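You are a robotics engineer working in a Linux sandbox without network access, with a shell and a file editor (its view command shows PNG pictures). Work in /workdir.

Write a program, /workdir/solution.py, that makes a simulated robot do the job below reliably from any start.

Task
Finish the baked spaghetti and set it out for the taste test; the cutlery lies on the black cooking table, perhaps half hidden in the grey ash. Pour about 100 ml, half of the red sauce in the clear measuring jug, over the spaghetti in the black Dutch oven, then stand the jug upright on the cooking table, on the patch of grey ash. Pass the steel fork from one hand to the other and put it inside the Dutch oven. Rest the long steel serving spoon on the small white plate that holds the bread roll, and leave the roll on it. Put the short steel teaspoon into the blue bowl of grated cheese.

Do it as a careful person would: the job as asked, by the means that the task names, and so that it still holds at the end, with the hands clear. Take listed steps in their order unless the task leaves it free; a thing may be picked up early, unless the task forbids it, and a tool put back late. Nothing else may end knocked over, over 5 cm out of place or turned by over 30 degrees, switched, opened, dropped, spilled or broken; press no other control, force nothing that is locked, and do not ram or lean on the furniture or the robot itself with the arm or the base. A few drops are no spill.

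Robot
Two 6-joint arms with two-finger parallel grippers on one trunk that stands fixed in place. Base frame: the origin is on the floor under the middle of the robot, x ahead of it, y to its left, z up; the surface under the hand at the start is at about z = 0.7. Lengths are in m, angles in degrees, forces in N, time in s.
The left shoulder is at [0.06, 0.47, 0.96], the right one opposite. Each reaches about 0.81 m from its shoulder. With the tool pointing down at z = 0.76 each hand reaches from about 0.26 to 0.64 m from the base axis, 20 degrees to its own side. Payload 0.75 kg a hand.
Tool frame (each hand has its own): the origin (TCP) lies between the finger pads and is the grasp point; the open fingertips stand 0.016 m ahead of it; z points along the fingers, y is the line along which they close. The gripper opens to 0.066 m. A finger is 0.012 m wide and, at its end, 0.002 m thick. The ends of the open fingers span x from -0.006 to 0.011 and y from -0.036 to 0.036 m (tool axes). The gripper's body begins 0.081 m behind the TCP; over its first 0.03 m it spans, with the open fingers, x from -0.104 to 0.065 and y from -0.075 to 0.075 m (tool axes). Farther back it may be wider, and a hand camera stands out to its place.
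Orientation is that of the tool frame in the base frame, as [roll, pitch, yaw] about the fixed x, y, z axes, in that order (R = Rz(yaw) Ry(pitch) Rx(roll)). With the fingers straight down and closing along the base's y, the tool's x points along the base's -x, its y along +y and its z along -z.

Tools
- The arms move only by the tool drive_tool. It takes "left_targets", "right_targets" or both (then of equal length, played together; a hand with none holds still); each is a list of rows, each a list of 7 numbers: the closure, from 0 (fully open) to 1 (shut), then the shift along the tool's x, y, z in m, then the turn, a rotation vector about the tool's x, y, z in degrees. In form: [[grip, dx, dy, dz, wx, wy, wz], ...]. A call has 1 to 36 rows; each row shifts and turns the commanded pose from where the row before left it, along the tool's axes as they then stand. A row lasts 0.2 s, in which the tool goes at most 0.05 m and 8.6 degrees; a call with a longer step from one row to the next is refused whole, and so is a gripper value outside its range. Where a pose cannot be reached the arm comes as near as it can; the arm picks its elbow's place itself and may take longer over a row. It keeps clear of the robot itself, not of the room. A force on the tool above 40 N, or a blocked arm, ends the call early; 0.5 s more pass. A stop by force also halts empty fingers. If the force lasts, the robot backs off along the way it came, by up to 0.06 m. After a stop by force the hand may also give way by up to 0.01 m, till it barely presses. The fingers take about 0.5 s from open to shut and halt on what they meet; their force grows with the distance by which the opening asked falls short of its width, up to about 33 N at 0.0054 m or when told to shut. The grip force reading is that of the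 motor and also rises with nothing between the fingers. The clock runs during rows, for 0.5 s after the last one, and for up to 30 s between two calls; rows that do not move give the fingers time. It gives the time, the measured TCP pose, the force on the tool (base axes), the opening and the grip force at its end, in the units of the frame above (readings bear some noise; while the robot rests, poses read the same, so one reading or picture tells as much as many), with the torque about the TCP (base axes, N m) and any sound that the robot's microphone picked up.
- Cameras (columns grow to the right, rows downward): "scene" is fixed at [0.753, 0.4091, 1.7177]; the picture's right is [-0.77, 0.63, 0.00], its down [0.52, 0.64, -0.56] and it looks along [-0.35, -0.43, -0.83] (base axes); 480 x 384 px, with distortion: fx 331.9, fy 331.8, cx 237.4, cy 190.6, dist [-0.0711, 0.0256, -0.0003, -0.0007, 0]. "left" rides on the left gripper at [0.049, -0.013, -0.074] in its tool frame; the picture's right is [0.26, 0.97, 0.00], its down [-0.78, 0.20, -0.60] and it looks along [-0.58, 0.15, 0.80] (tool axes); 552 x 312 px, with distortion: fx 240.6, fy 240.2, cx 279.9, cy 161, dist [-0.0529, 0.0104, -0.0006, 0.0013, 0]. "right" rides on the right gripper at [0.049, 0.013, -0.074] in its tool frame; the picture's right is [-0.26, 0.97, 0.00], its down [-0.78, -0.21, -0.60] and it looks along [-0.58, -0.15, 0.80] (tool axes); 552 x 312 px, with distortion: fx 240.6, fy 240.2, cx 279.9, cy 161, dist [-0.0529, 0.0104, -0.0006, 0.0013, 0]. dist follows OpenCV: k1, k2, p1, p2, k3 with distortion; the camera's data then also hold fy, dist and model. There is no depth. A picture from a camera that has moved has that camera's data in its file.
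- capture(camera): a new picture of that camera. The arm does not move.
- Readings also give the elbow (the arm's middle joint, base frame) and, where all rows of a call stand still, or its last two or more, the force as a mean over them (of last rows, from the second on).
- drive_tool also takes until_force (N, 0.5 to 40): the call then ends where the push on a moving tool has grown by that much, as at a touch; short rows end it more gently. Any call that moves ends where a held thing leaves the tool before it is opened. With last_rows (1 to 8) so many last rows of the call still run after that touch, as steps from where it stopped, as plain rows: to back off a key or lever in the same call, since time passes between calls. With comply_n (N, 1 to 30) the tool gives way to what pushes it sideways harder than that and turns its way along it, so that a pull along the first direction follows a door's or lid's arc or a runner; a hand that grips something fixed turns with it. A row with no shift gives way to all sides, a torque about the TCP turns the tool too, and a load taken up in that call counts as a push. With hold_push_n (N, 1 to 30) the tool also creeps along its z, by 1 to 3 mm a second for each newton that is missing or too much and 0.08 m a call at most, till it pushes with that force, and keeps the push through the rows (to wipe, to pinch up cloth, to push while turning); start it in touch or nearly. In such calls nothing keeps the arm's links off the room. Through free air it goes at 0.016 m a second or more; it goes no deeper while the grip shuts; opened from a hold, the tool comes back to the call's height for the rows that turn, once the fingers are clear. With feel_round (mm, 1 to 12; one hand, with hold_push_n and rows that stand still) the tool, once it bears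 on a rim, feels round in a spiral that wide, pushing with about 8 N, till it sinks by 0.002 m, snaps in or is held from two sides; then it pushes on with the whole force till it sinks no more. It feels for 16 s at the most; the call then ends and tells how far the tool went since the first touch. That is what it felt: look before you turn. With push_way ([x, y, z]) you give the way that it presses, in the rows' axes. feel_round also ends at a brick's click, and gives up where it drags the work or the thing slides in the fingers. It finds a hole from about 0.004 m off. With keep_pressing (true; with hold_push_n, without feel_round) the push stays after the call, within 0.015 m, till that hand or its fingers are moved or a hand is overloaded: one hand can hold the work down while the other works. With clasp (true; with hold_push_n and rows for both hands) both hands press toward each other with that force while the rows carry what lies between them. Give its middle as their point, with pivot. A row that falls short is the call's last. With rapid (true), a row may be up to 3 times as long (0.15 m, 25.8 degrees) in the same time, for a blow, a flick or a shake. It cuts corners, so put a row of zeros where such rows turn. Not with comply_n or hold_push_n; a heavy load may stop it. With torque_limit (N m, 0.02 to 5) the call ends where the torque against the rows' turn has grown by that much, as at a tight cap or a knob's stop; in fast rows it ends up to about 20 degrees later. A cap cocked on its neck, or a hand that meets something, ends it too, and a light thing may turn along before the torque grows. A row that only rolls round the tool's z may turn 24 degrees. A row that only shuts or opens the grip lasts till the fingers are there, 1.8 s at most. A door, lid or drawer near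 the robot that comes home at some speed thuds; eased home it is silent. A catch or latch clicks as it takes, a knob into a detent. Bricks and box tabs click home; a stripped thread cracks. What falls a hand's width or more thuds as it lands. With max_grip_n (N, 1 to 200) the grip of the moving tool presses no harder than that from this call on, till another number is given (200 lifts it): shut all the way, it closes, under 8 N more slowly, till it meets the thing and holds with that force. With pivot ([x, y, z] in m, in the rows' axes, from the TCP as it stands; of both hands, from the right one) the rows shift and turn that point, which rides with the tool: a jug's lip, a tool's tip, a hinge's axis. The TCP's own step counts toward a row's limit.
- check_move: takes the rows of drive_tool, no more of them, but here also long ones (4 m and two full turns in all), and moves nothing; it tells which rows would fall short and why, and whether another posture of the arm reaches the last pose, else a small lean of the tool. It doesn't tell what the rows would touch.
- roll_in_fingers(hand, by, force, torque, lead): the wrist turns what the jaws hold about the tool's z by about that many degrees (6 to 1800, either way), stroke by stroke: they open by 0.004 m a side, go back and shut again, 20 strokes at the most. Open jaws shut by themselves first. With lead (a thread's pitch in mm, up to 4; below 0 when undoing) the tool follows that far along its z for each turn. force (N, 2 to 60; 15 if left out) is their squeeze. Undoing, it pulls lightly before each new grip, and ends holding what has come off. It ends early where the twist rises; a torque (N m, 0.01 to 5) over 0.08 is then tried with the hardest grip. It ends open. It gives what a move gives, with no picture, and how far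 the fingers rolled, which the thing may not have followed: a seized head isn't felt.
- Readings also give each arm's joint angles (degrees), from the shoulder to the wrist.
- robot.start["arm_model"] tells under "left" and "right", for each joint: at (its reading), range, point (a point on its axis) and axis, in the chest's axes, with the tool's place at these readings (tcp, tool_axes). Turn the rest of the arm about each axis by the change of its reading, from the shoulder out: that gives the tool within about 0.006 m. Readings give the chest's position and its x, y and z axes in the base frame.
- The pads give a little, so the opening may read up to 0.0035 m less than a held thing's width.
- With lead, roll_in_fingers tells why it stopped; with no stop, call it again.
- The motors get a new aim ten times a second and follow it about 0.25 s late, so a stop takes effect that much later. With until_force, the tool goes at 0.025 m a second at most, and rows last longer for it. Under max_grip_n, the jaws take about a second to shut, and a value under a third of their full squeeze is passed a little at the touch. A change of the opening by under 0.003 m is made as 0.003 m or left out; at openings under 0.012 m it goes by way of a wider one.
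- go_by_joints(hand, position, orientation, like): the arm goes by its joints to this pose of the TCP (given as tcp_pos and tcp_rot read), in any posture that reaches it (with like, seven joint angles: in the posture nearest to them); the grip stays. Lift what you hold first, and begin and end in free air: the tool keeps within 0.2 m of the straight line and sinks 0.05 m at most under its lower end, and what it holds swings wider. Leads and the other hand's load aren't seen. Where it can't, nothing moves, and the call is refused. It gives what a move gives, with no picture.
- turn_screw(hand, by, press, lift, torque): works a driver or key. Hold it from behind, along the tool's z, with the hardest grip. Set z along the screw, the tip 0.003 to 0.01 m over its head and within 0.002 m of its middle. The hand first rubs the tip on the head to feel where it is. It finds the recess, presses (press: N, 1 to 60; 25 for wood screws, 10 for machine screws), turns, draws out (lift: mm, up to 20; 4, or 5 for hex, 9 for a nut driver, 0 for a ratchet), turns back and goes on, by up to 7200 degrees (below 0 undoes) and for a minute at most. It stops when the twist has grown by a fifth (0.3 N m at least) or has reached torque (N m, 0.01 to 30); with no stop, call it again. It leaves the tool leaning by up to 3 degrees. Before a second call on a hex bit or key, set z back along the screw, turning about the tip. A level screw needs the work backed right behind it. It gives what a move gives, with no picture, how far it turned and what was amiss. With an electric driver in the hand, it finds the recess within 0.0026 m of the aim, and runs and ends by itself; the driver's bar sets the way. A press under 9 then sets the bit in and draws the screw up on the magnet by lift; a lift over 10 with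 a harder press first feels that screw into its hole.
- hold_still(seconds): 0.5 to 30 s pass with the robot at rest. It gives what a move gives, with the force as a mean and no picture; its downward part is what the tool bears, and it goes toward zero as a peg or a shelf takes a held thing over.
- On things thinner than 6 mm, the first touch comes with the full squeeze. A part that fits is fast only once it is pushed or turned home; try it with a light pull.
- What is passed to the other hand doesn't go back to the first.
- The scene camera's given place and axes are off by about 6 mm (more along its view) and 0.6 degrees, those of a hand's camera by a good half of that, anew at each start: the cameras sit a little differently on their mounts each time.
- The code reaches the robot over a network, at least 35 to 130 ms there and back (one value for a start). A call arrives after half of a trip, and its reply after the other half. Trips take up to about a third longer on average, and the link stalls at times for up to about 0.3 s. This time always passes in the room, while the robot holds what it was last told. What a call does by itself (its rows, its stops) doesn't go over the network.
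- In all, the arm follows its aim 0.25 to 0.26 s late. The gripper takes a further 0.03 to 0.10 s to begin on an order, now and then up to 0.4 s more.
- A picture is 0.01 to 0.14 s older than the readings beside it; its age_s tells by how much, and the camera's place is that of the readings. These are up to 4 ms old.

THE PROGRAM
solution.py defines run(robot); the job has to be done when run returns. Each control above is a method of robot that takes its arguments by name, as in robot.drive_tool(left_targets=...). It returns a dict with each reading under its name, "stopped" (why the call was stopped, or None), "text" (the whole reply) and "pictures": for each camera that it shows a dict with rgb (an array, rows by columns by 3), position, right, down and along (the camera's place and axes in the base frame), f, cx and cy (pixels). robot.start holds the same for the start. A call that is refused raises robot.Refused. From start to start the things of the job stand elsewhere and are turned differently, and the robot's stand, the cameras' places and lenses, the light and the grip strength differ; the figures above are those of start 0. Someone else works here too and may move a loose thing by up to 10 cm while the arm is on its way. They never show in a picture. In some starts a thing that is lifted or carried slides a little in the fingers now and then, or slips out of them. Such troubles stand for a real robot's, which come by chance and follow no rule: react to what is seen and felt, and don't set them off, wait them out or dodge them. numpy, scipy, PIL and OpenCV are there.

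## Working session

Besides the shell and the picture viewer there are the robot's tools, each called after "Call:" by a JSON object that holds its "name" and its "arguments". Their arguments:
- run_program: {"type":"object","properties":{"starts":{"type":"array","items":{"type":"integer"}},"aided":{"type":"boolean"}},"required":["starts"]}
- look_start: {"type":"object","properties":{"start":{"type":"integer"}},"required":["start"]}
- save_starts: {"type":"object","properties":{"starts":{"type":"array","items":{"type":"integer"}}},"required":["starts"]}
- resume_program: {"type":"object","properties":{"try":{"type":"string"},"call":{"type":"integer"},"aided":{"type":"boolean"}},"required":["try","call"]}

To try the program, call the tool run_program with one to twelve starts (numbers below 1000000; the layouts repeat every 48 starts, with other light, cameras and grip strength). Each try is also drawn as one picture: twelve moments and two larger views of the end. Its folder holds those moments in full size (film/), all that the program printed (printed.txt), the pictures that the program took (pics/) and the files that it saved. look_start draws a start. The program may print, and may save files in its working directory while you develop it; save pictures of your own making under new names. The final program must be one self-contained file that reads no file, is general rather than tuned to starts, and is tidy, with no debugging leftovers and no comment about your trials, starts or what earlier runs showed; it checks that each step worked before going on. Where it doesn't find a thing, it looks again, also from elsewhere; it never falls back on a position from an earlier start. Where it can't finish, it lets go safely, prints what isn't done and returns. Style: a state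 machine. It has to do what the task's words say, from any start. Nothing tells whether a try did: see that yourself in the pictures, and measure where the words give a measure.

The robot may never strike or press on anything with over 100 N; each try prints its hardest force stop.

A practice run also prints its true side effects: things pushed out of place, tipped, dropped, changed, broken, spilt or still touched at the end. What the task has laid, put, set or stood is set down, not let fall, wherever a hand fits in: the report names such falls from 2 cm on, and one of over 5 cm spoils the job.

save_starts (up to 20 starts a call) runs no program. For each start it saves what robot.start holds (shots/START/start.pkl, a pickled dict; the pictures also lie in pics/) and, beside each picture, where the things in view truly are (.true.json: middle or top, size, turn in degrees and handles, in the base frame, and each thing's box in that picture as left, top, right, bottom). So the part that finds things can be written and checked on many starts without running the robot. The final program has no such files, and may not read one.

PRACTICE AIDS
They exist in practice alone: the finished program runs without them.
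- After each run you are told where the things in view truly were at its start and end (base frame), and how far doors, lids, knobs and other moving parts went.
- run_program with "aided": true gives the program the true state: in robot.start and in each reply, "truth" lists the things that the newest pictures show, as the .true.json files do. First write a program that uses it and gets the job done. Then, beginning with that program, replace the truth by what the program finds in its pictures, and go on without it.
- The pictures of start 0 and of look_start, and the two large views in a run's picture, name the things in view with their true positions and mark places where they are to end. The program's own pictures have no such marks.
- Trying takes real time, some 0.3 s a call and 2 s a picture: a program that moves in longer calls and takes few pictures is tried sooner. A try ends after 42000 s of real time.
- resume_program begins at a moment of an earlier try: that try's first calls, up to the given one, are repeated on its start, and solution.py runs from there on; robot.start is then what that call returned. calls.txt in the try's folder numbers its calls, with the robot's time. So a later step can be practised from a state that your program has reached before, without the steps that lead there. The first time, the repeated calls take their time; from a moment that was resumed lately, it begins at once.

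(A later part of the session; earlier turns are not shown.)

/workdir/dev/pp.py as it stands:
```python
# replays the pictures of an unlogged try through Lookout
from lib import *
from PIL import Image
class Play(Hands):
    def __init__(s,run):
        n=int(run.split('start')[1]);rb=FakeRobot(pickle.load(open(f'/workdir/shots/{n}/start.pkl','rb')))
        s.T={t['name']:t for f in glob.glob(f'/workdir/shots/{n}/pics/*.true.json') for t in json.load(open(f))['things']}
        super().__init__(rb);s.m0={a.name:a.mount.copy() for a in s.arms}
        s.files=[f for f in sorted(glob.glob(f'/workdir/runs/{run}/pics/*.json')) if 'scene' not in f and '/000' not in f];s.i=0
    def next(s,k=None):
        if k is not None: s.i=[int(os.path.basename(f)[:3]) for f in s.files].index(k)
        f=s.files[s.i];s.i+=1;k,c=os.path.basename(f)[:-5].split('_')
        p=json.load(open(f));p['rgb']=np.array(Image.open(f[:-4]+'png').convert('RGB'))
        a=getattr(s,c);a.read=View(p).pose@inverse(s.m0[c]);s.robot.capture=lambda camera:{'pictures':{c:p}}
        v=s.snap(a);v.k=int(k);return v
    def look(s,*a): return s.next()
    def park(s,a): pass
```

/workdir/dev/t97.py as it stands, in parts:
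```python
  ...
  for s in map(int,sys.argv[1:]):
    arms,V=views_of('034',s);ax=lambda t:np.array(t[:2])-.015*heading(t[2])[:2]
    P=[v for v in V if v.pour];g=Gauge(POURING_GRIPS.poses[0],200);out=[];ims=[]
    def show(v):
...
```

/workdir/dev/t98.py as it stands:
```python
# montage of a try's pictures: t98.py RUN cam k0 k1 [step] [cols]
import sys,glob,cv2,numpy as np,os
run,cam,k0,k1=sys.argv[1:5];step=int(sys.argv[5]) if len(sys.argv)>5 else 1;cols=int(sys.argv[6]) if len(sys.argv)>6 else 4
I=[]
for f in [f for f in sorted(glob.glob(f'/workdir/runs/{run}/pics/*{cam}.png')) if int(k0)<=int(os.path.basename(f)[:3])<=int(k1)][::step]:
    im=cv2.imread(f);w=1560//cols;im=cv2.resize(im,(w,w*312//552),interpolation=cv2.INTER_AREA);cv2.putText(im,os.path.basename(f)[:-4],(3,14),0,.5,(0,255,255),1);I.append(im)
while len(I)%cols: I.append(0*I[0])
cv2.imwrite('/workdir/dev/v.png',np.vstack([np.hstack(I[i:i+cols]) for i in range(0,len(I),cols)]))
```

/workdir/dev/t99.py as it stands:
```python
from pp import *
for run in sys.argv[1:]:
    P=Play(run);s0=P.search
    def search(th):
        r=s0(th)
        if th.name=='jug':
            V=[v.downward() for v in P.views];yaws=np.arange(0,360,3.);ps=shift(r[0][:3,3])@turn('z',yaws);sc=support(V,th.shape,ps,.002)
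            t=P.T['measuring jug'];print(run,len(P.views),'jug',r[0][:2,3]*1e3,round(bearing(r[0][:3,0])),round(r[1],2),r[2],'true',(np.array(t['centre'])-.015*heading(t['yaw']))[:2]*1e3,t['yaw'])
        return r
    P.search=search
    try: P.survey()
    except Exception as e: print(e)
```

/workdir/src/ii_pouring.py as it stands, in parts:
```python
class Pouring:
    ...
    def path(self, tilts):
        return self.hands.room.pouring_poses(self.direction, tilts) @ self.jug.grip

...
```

View /workdir/runs/037_start240/film.png

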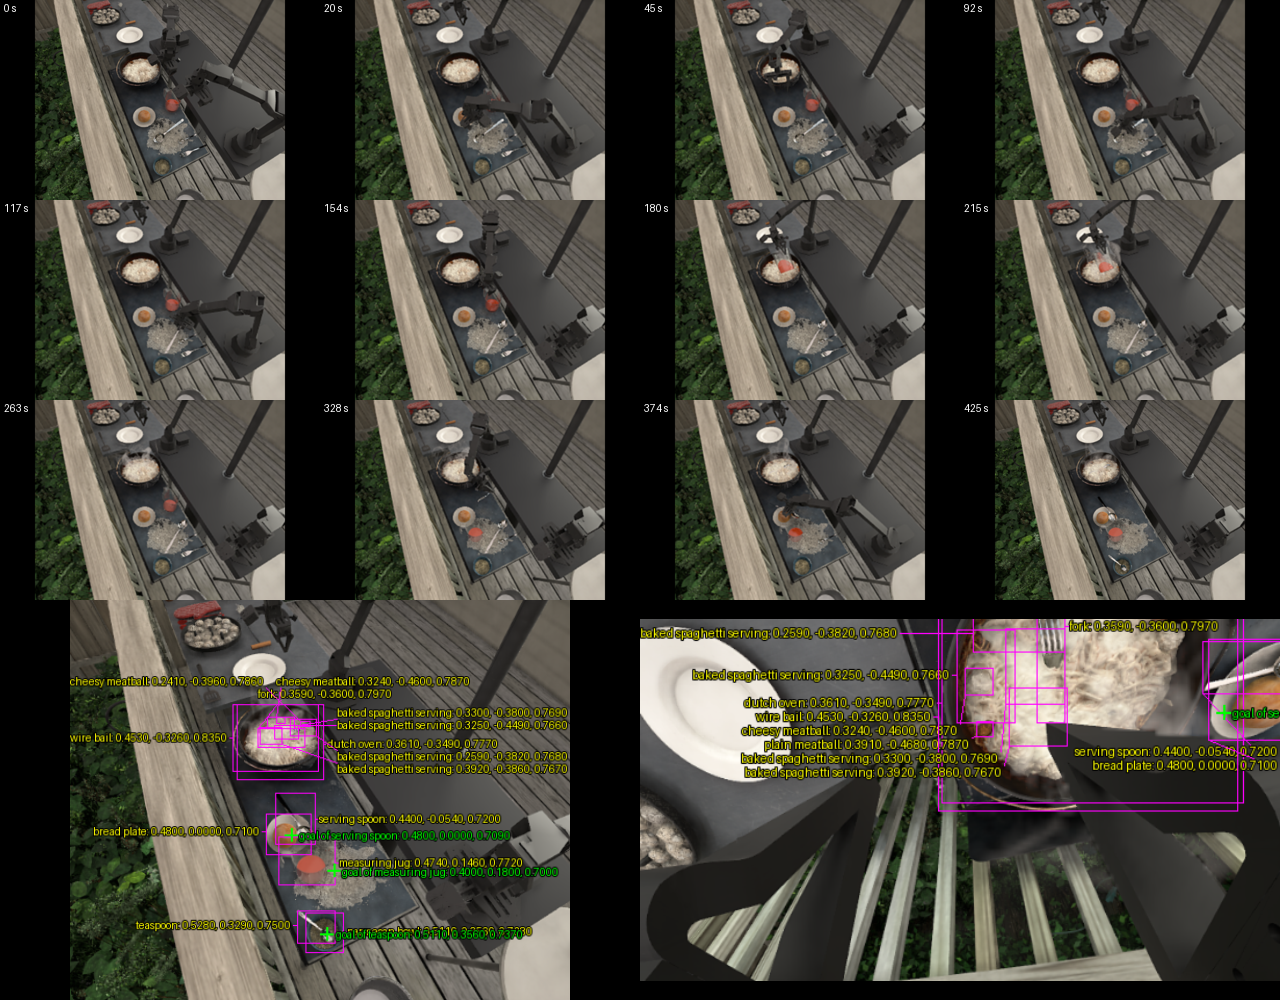

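View /workdir/runs/037_start275/film.png

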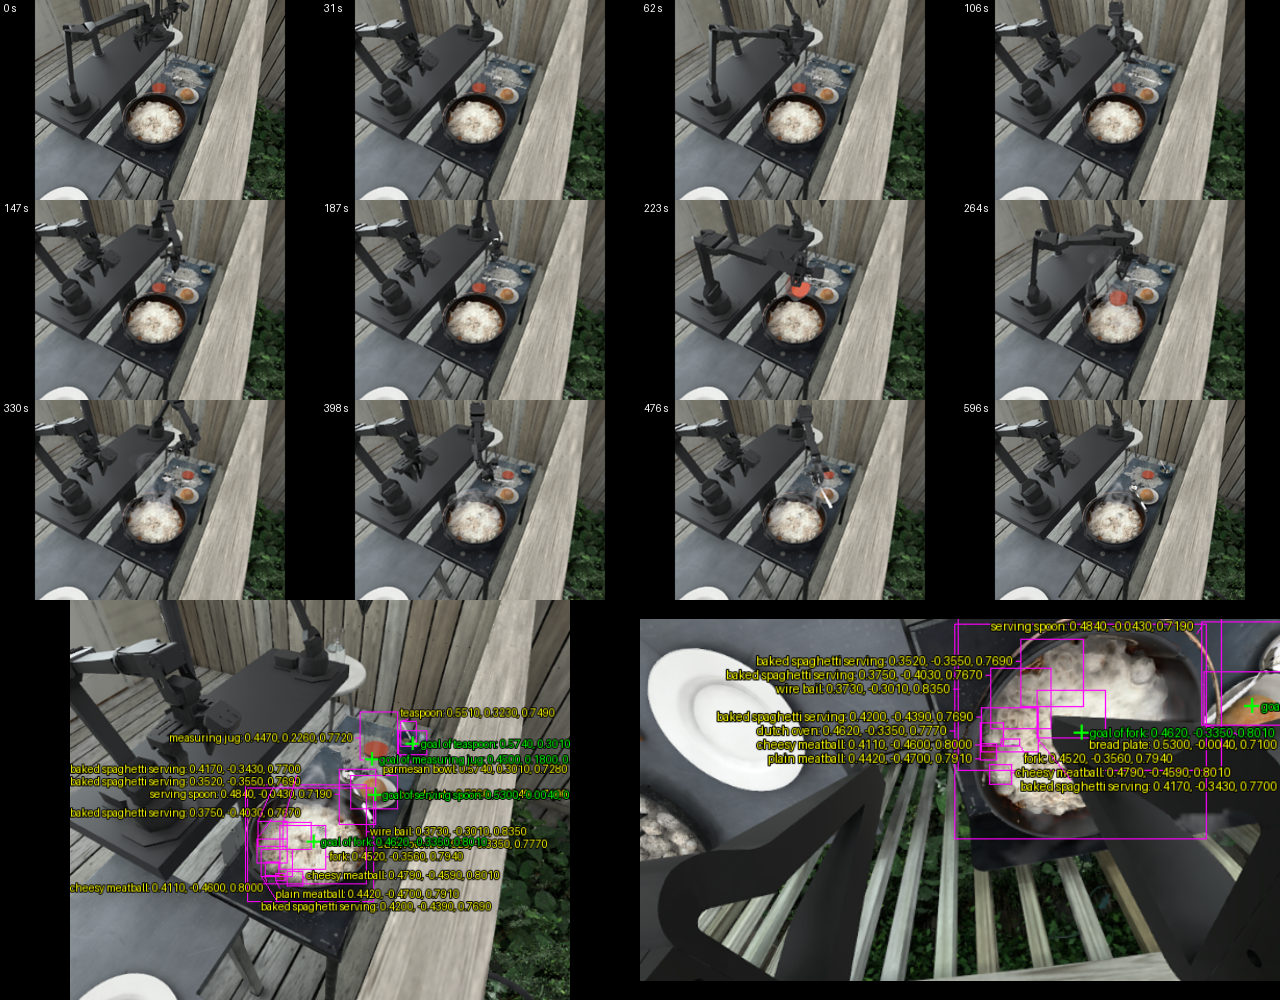

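```bash
cd /workdir/dev; sed "s/views_of('034',s)/views_of('037',s)/" t97.py > t99.py; sed -i "1a END={240:(.474,.146,-29),244:(.515,.22,-150),247:(.473,.183,-2),251:(.483,.224,-136),253:(.413,.154,180),258:(.349,.169,-121),262:(.506,.213,90),266:(.52,.2,-30),271:(.493,.226,-28),275:(.447,.226,148),281:(.466,.232,92),284:(.507,.247,1)}" t99.py; nproc; export OMP_NUM_THREADS=1 OPENBLAS_NUM_THREADS=1; time (echo 240 244 247 251 253 258 262 266 271 275 281 284 | xargs -n 3 -P 4 timeout 550 python3 t99.py)
```

```text
2
262 [33, 51, 50, 50] held: [212, 171, 114] poured 98 (46%) | end level mm [] 
240 [34, 52, 50, 50, 50] held: [208, 169, 120, 100] poured 108 (52%) | end level mm [13.4 13.9] 68
251 [34, 51, 51, 51] held: [193, 116, 99] poured 94 (49%) | end level mm [] 
275 [33, 50, 50, 50] held: [210, 175, 114] poured 96 (46%) | end level mm [] 
244 [34, 52, 50, 50, 50] held: [211, 175, 121, 100] poured 111 (53%) | end level mm [16.5] 90
253 [34, 52, 50, 50] held: [212, 171, 113] poured 99 (47%) | end level mm [15.2 15.3] 80
266 [53, 34, 52, 41, 53, 53, 52] held: [-1, 184, 198, 148, 111, 93] poured -94 (9400%) | end level mm [] 
281 [45, 34, 52, 49, 50] held: [-1, 212, 170, 111] poured -112 (11200%) | end level mm [] 
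247 [34, 53, 51, 51, 51] held: [210, 172, 117, 101] poured 109 (52%) | end level mm [] 
258 [33, 51, 51, 52] held: [216, 182, 119] poured 97 (45%) | end level mm [15.8] 85
284 [44, 33, 51, 50, 51] held: [-1, 206, 168, 112] poured -113 (11300%) | end level mm [15.8] 85
271 [44, 34, 52, 51, 50, 50] held: [-1, 198, 161, 121, 106] poured -107 (10700%) | end level mm [] 
real	1m34.832s
user	2m51.246s
sys	0m7.632s
```

```bash
cd /workdir/dev; sed -i "s/P=\[v for v in V if v.pour\];/P=[v for v in V if v.pour];print(s,[(v.k,round(v.tilt)) for v in P]);P=P[1:] if P[0].tilt>40 else P;/" t99.py; export OMP_NUM_THREADS=1 OPENBLAS_NUM_THREADS=1; echo 266 271 281 284 | xargs -n 2 -P 2 timeout 550 python3 t99.py; for s in 240 244 247 251 253 258 262 266 271 275 281 284; do echo == $s; cat ../runs/037_start$s/printed.txt; ls ../runs/037_start$s/pics/*.png | tail -22 | xargs -n1 basename | tr '\n' ' '; echo; done
```

```text
281 [(76, 45), (103, 34), (107, 52), (114, 49), (122, 50)]
281 [34, 52, 49, 50] held: [210, 170, 111] poured 99 (47%) | end level mm [] 
266 [(76, 53), (98, 34), (102, 52), (105, 41), (113, 53), (120, 53), (127, 52)]
266 [34, 52, 41, 53, 53, 52] held: [-1, 188, 142, 107, 90] poured -91 (9100%) | end level mm [] 
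284 [(76, 44), (105, 33), (109, 51), (116, 50), (123, 51)]
284 [33, 51, 50, 51] held: [210, 172, 114] poured 96 (46%) | end level mm [15.8] 85
271 [(95, 44), (127, 34), (130, 52), (137, 51), (144, 50), (151, 50)]
271 [34, 52, 51, 50, 50] held: [207, 166, 123, 108] poured 99 (48%) | end level mm [] 
== 240
The job is done.
147_left.png 151_left.png 154_right.png 158_right.png 160_right.png 163_right.png 170_right.png 171_scene.png 177_right.png 179_right.png 182_left.png 185_left.png 187_left.png 191_left.png 199_left.png 201_left.png 204_left.png 206_left.png 211_left.png 213_left.png 215_left.png 221_left.png 
== 244
The job is done.
117_left.png 119_left.png 121_left.png 127_left.png 130_right.png 131_right.png 133_right.png 136_right.png 145_right.png 146_scene.png 151_right.png 153_right.png 157_left.png 160_left.png 162_left.png 167_left.png 174_left.png 176_left.png 179_left.png 182_left.png 186_left.png 192_left.png 
== 247
The job is done.
178_right.png 180_right.png 183_right.png 185_right.png 187_right.png 190_right.png 192_right.png 200_right.png 201_scene.png 206_right.png 209_left.png 212_left.png 215_left.png 220_left.png 226_left.png 229_left.png 232_left.png 234_left.png 239_left.png 242_left.png 244_left.png 249_left.png 
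== 251
MAKE_ROOM: the serving spoon is not where it was
The job is done.
152_left.png 154_left.png 160_left.png 162_right.png 164_right.png 166_right.png 175_right.png 176_scene.png 181_right.png 183_right.png 187_left.png 189_left.png 192_left.png 195_left.png 197_left.png 203_left.png 209_left.png 213_left.png 215_left.png 219_left.png 225_left.png 230_left.png 
== 253
TAKE_JUG: the right arm was stopped in row 3 (right hand): the force on the tool passed its limit at 40 N (the readings are from after the stop); the commanded pose is now the measured one
The job is done.
145_left.png 148_left.png 150_left.png 152_left.png 160_left.png 162_right.png 165_right.png 167_right.png 175_right.png 176_scene.png 181_right.png 183_right.png 186_left.png 189_left.png 191_left.png 196_left.png 203_left.png 205_left.png 207_left.png 209_left.png 214_left.png 220_left.png 
== 258
MAKE_ROOM: the teaspoon is not where it was
MAKE_ROOM: the teaspoon has slipped out of the left hand
LAY_CUTLERY: the left hand did not get hold of the teaspoon
The job is done.
205_right.png 213_right.png 214_scene.png 219_right.png 221_right.png 224_left.png 226_left.png 228_left.png 234_left.png 240_left.png 243_left.png 245_left.png 247_left.png 249_left.png 254_left.png 256_left.png 258_left.png 260_left.png 265_left.png 267_left.png 269_left.png 274_left.png 
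== 262
The job is done.
128_left.png 130_left.png 136_left.png 138_right.png 139_right.png 141_right.png 144_right.png 152_right.png 153_scene.png 158_right.png 160_right.png 164_left.png 166_left.png 168_left.png 170_left.png 175_left.png 183_left.png 185_left.png 187_left.png 190_left.png 194_left.png 200_left.png 
== 266
POUR: the jug has slipped out of the right hand
The job is done.
163_left.png 165_left.png 171_left.png 174_right.png 177_right.png 179_right.png 182_right.png 184_right.png 191_right.png 192_scene.png 197_right.png 199_right.png 203_left.png 205_left.png 207_left.png 215_left.png 222_left.png 224_left.png 226_left.png 228_left.png 234_left.png 241_left.png 
== 271
The job is done.
196_right.png 198_right.png 200_right.png 202_right.png 204_right.png 206_right.png 210_right.png 212_right.png 220_right.png 221_scene.png 226_right.png 228_right.png 231_left.png 235_left.png 237_left.png 245_left.png 251_left.png 254_left.png 257_left.png 259_left.png 264_left.png 271_left.png 
== 275
MAKE_ROOM: the serving spoon is not where it was
LAY_CUTLERY: the plate is not where it was
LAY_CUTLERY: the plate is not where it was
LAY_CUTLERY: the plate is not where it was
LAY_CUTLERY: the plate is not where it was
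The job is done.
217_right.png 219_right.png 221_right.png 224_left.png 228_right.png 230_right.png 232_right.png 237_left.png 240_right.png 242_right.png 244_right.png 249_left.png 252_right.png 254_right.png 256_right.png 261_left.png 267_left.png 269_left.png 271_left.png 273_left.png 279_left.png 285_left.png 
== 281
LAY_CUTLERY: the plate is not where it was
The job is done.
180_right.png 188_right.png 189_scene.png 194_right.png 196_right.png 199_left.png 204_left.png 206_left.png 211_left.png 215_right.png 218_right.png 220_right.png 224_left.png 231_left.png 234_left.png 236_left.png 238_left.png 240_left.png 244_left.png 246_left.png 249_left.png 254_left.png 
== 284
LAY_CUTLERY: the teaspoon is not where it was
The job is done.
172_right.png 175_right.png 177_right.png 181_right.png 189_right.png 190_scene.png 195_right.png 197_right.png 200_left.png 202_left.png 205_left.png 210_left.png 217_left.png 219_left.png 221_left.png 223_left.png 225_left.png 228_left.png 231_left.png 234_left.png 240_left.png 245_left.png 
```

```bash
cd /workdir/dev; python3 - <<'E'
import cv2,glob,numpy as np
S=[240,244,247,251,253,258,262,266,271,275,281,284]
I=[]
for s in S:
    im=cv2.imread(sorted(glob.glob(f'/workdir/runs/037_start{s}/film/*.png'))[-1]);print(s,im.shape)
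    cv2.putText(im,str(s),(3,20),0,.7,(0,255,255),2);I.append(cv2.resize(im,(480,384)))
cv2.imwrite('end037.png',np.vstack([np.hstack(I[i:i+4]) for i in range(0,12,4)]))
E
```

```text
240 (400, 640, 3)
244 (400, 640, 3)
247 (400, 640, 3)
251 (400, 640, 3)
253 (400, 640, 3)
258 (400, 640, 3)
262 (400, 640, 3)
266 (400, 640, 3)
271 (400, 640, 3)
275 (400, 640, 3)
281 (400, 640, 3)
284 (400, 640, 3)
```

View /workdir/dev/end037.png

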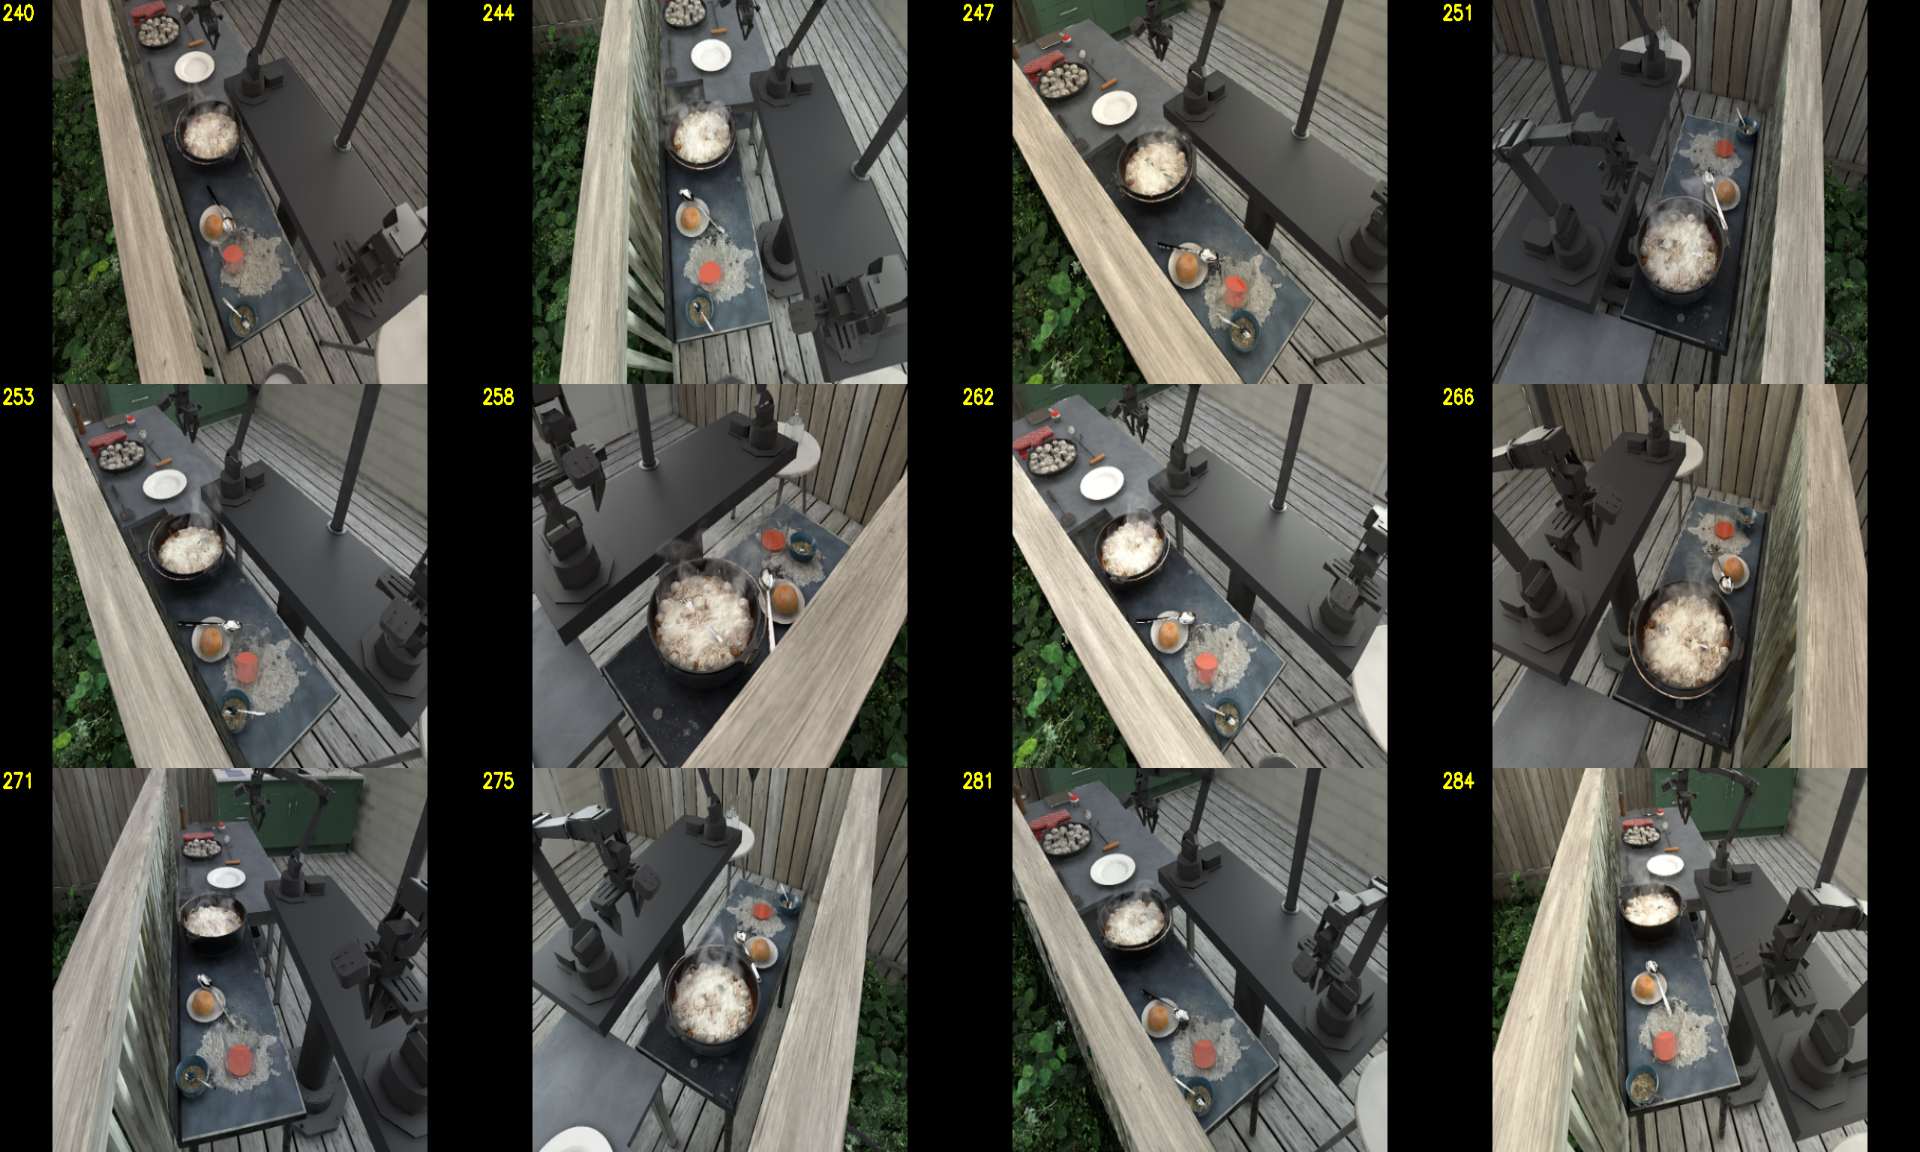

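```bash
cd /workdir/dev; python3 - <<'E'
import cv2,glob,numpy as np
K={240:191,244:167,247:220,251:203,253:196,258:234,262:175,266:215,271:245,275:261,281:224,284:210}
F={240:179,244:153,247:206,251:183,253:183,258:221,262:160,266:199,271:228,275:None,281:196,284:197}
def mont(D,cam,name):
    I=[]
    for s,k in D.items():
        f=f'/workdir/runs/037_start{s}/pics/{k:03d}_{cam}.png'
        im=cv2.imread(f);cv2.putText(im,f'{s} {k}',(3,20),0,.7,(0,255,255),2);I.append(im)
    cv2.imwrite(name,np.vstack([np.hstack(I[i:i+3]) for i in range(0,12,3)]))
import os
L=[os.path.basename(f) for f in sorted(glob.glob('/workdir/runs/037_start275/pics/*.png'))];i=max(j for j,n in enumerate(L) if 'scene' in n);print(L[i:i+5]);F[275]=int(L[i+1][:3])
mont(K,'left','sp037.png');mont(F,'right','fk037.png')
E
python3 t98.py 037_start266 right 70 130 1 4
```

```text
['194_scene.png', '199_right.png', '202_left.png', '204_left.png', '206_left.png']
```

View /workdir/dev/sp037.png

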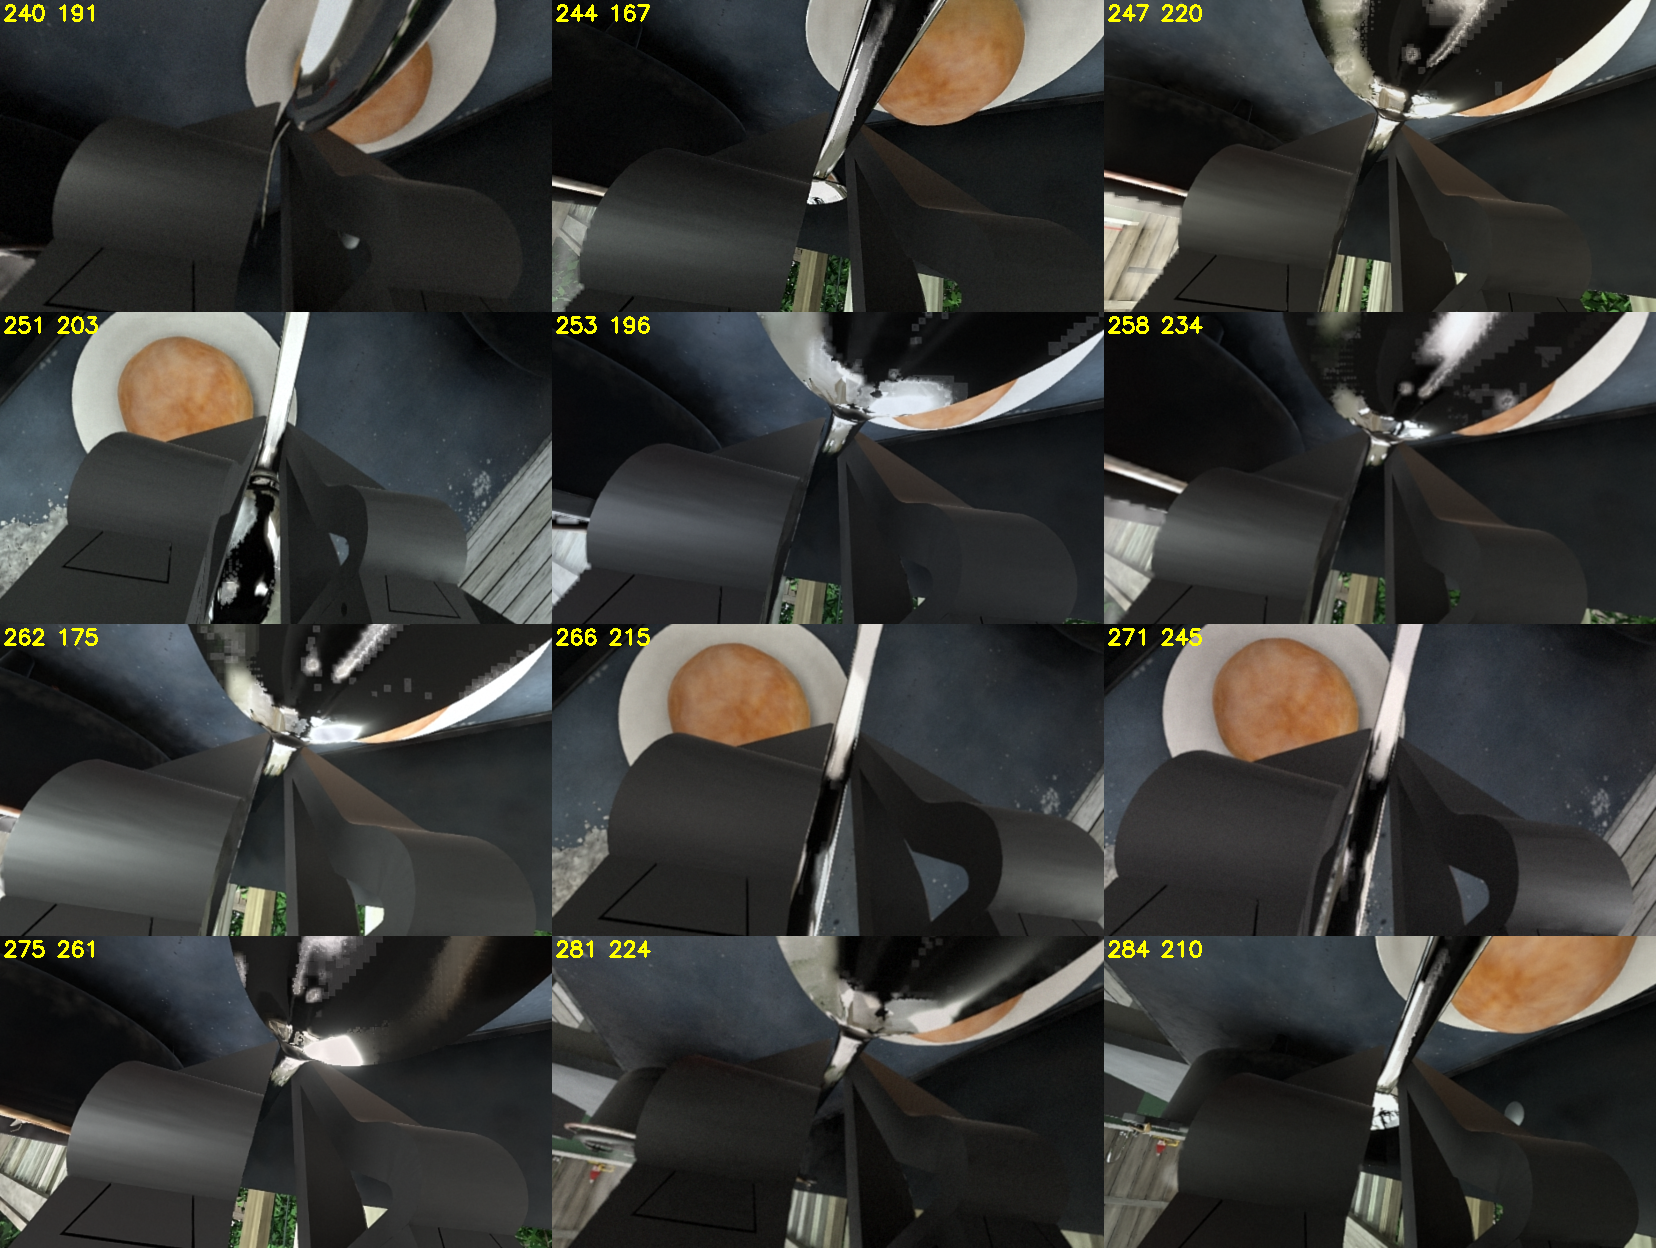

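View /workdir/dev/fk037.png

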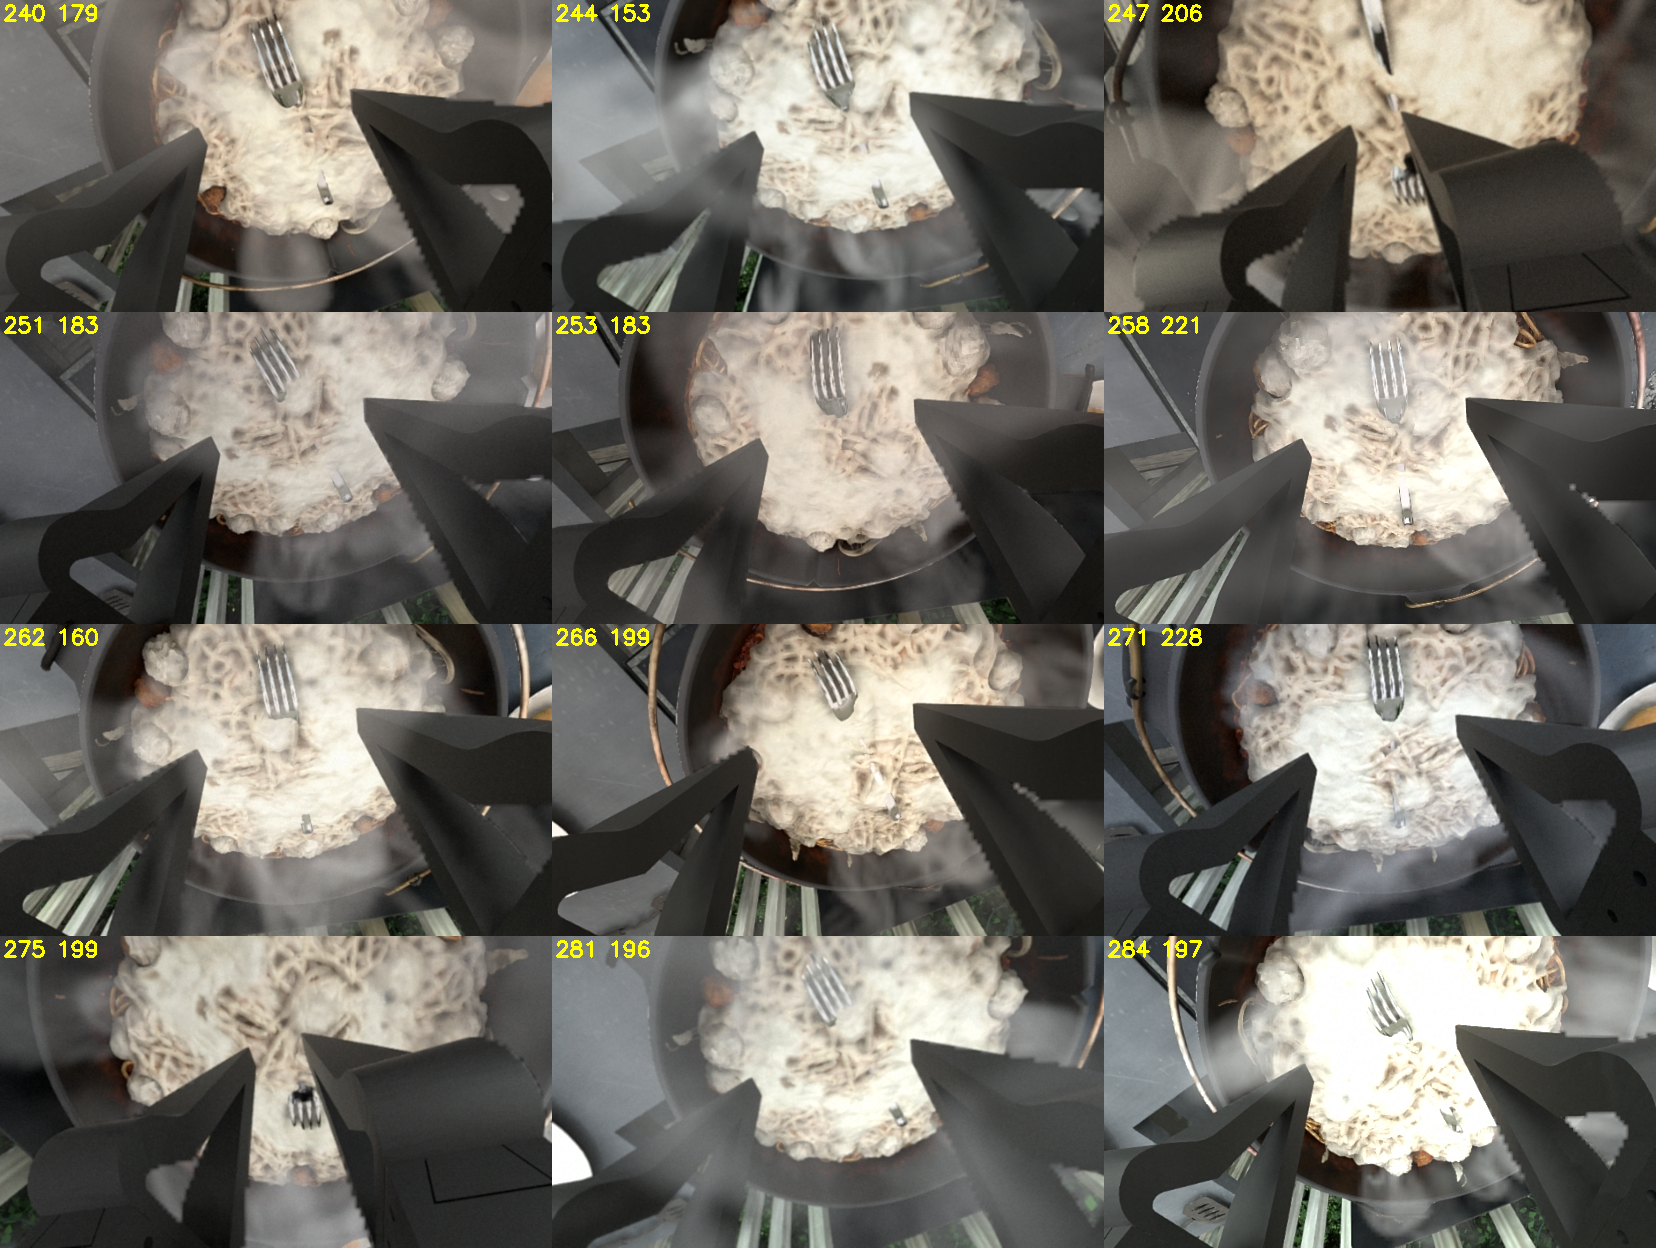

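View /workdir/dev/v.png

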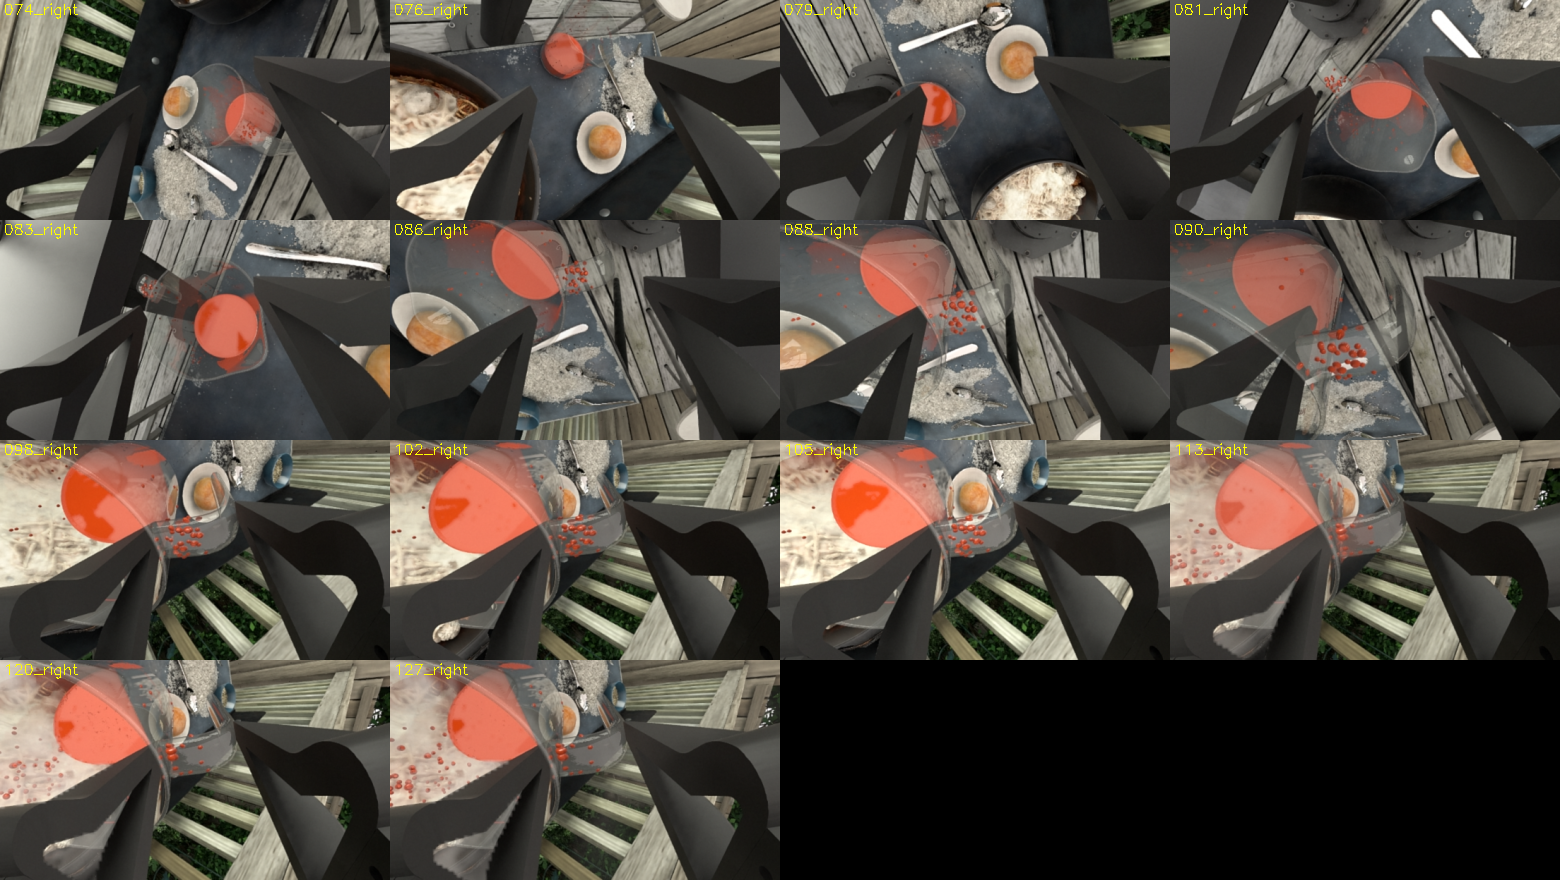

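```bash
cd /workdir/dev; python3 - <<'E'
import cv2,glob,numpy as np
K={240:199,244:174,247:226,251:209,253:203,258:240,262:183,266:222,271:251,275:267,281:231,284:217}
I=[]
for s,k in K.items():
    im=cv2.imread(f'/workdir/runs/037_start{s}/pics/{k:03d}_left.png');cv2.putText(im,f'{s} {k}',(3,20),0,.7,(0,255,255),2);I.append(im)
cv2.imwrite('sp037.png',np.vstack([np.hstack(I[i:i+3]) for i in range(0,12,3)]))
C={240:(215,222),258:(778-480,603-384),275:(757-480,952-768),281:(1162-960,1015-768),251:(1722-1440,195),247:(1188-960,262)}
I=[]
for s,(u,v) in C.items():
    im=cv2.imread(sorted(glob.glob(f'/workdir/runs/037_start{s}/film/*.png'))[-1]);u=int(u*640/480);v=int(v*400/384)
    im=cv2.resize(im[v-65:v+65,u-65:u+65],None,fx=4,fy=4,interpolation=cv2.INTER_CUBIC);cv2.putText(im,str(s),(3,20),0,.7,(0,255,255),2);I.append(im)
cv2.imwrite('spz037.png',np.vstack([np.hstack(I[i:i+3]) for i in range(0,6,3)]))
E
cd ..; grep -nE "truth|open\(|imwrite|pickle|np\.save|np\.load|^import|^from" solution.py; python3 -m py_compile solution.py && echo compiles; cmp solution.py runs/037_start240/solution.py && echo same_as_run
```

```text
11:import contextlib
12:import copy
13:import enum
14:from collections import Counter, namedtuple
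16:import cv2
17:import numpy as np
18:from scipy import linalg, ndimage, optimize
19:from scipy.spatial import cKDTree
20:from scipy.spatial.distance import cdist
21:from scipy.spatial.transform import Rotation
compiles
same_as_run
```

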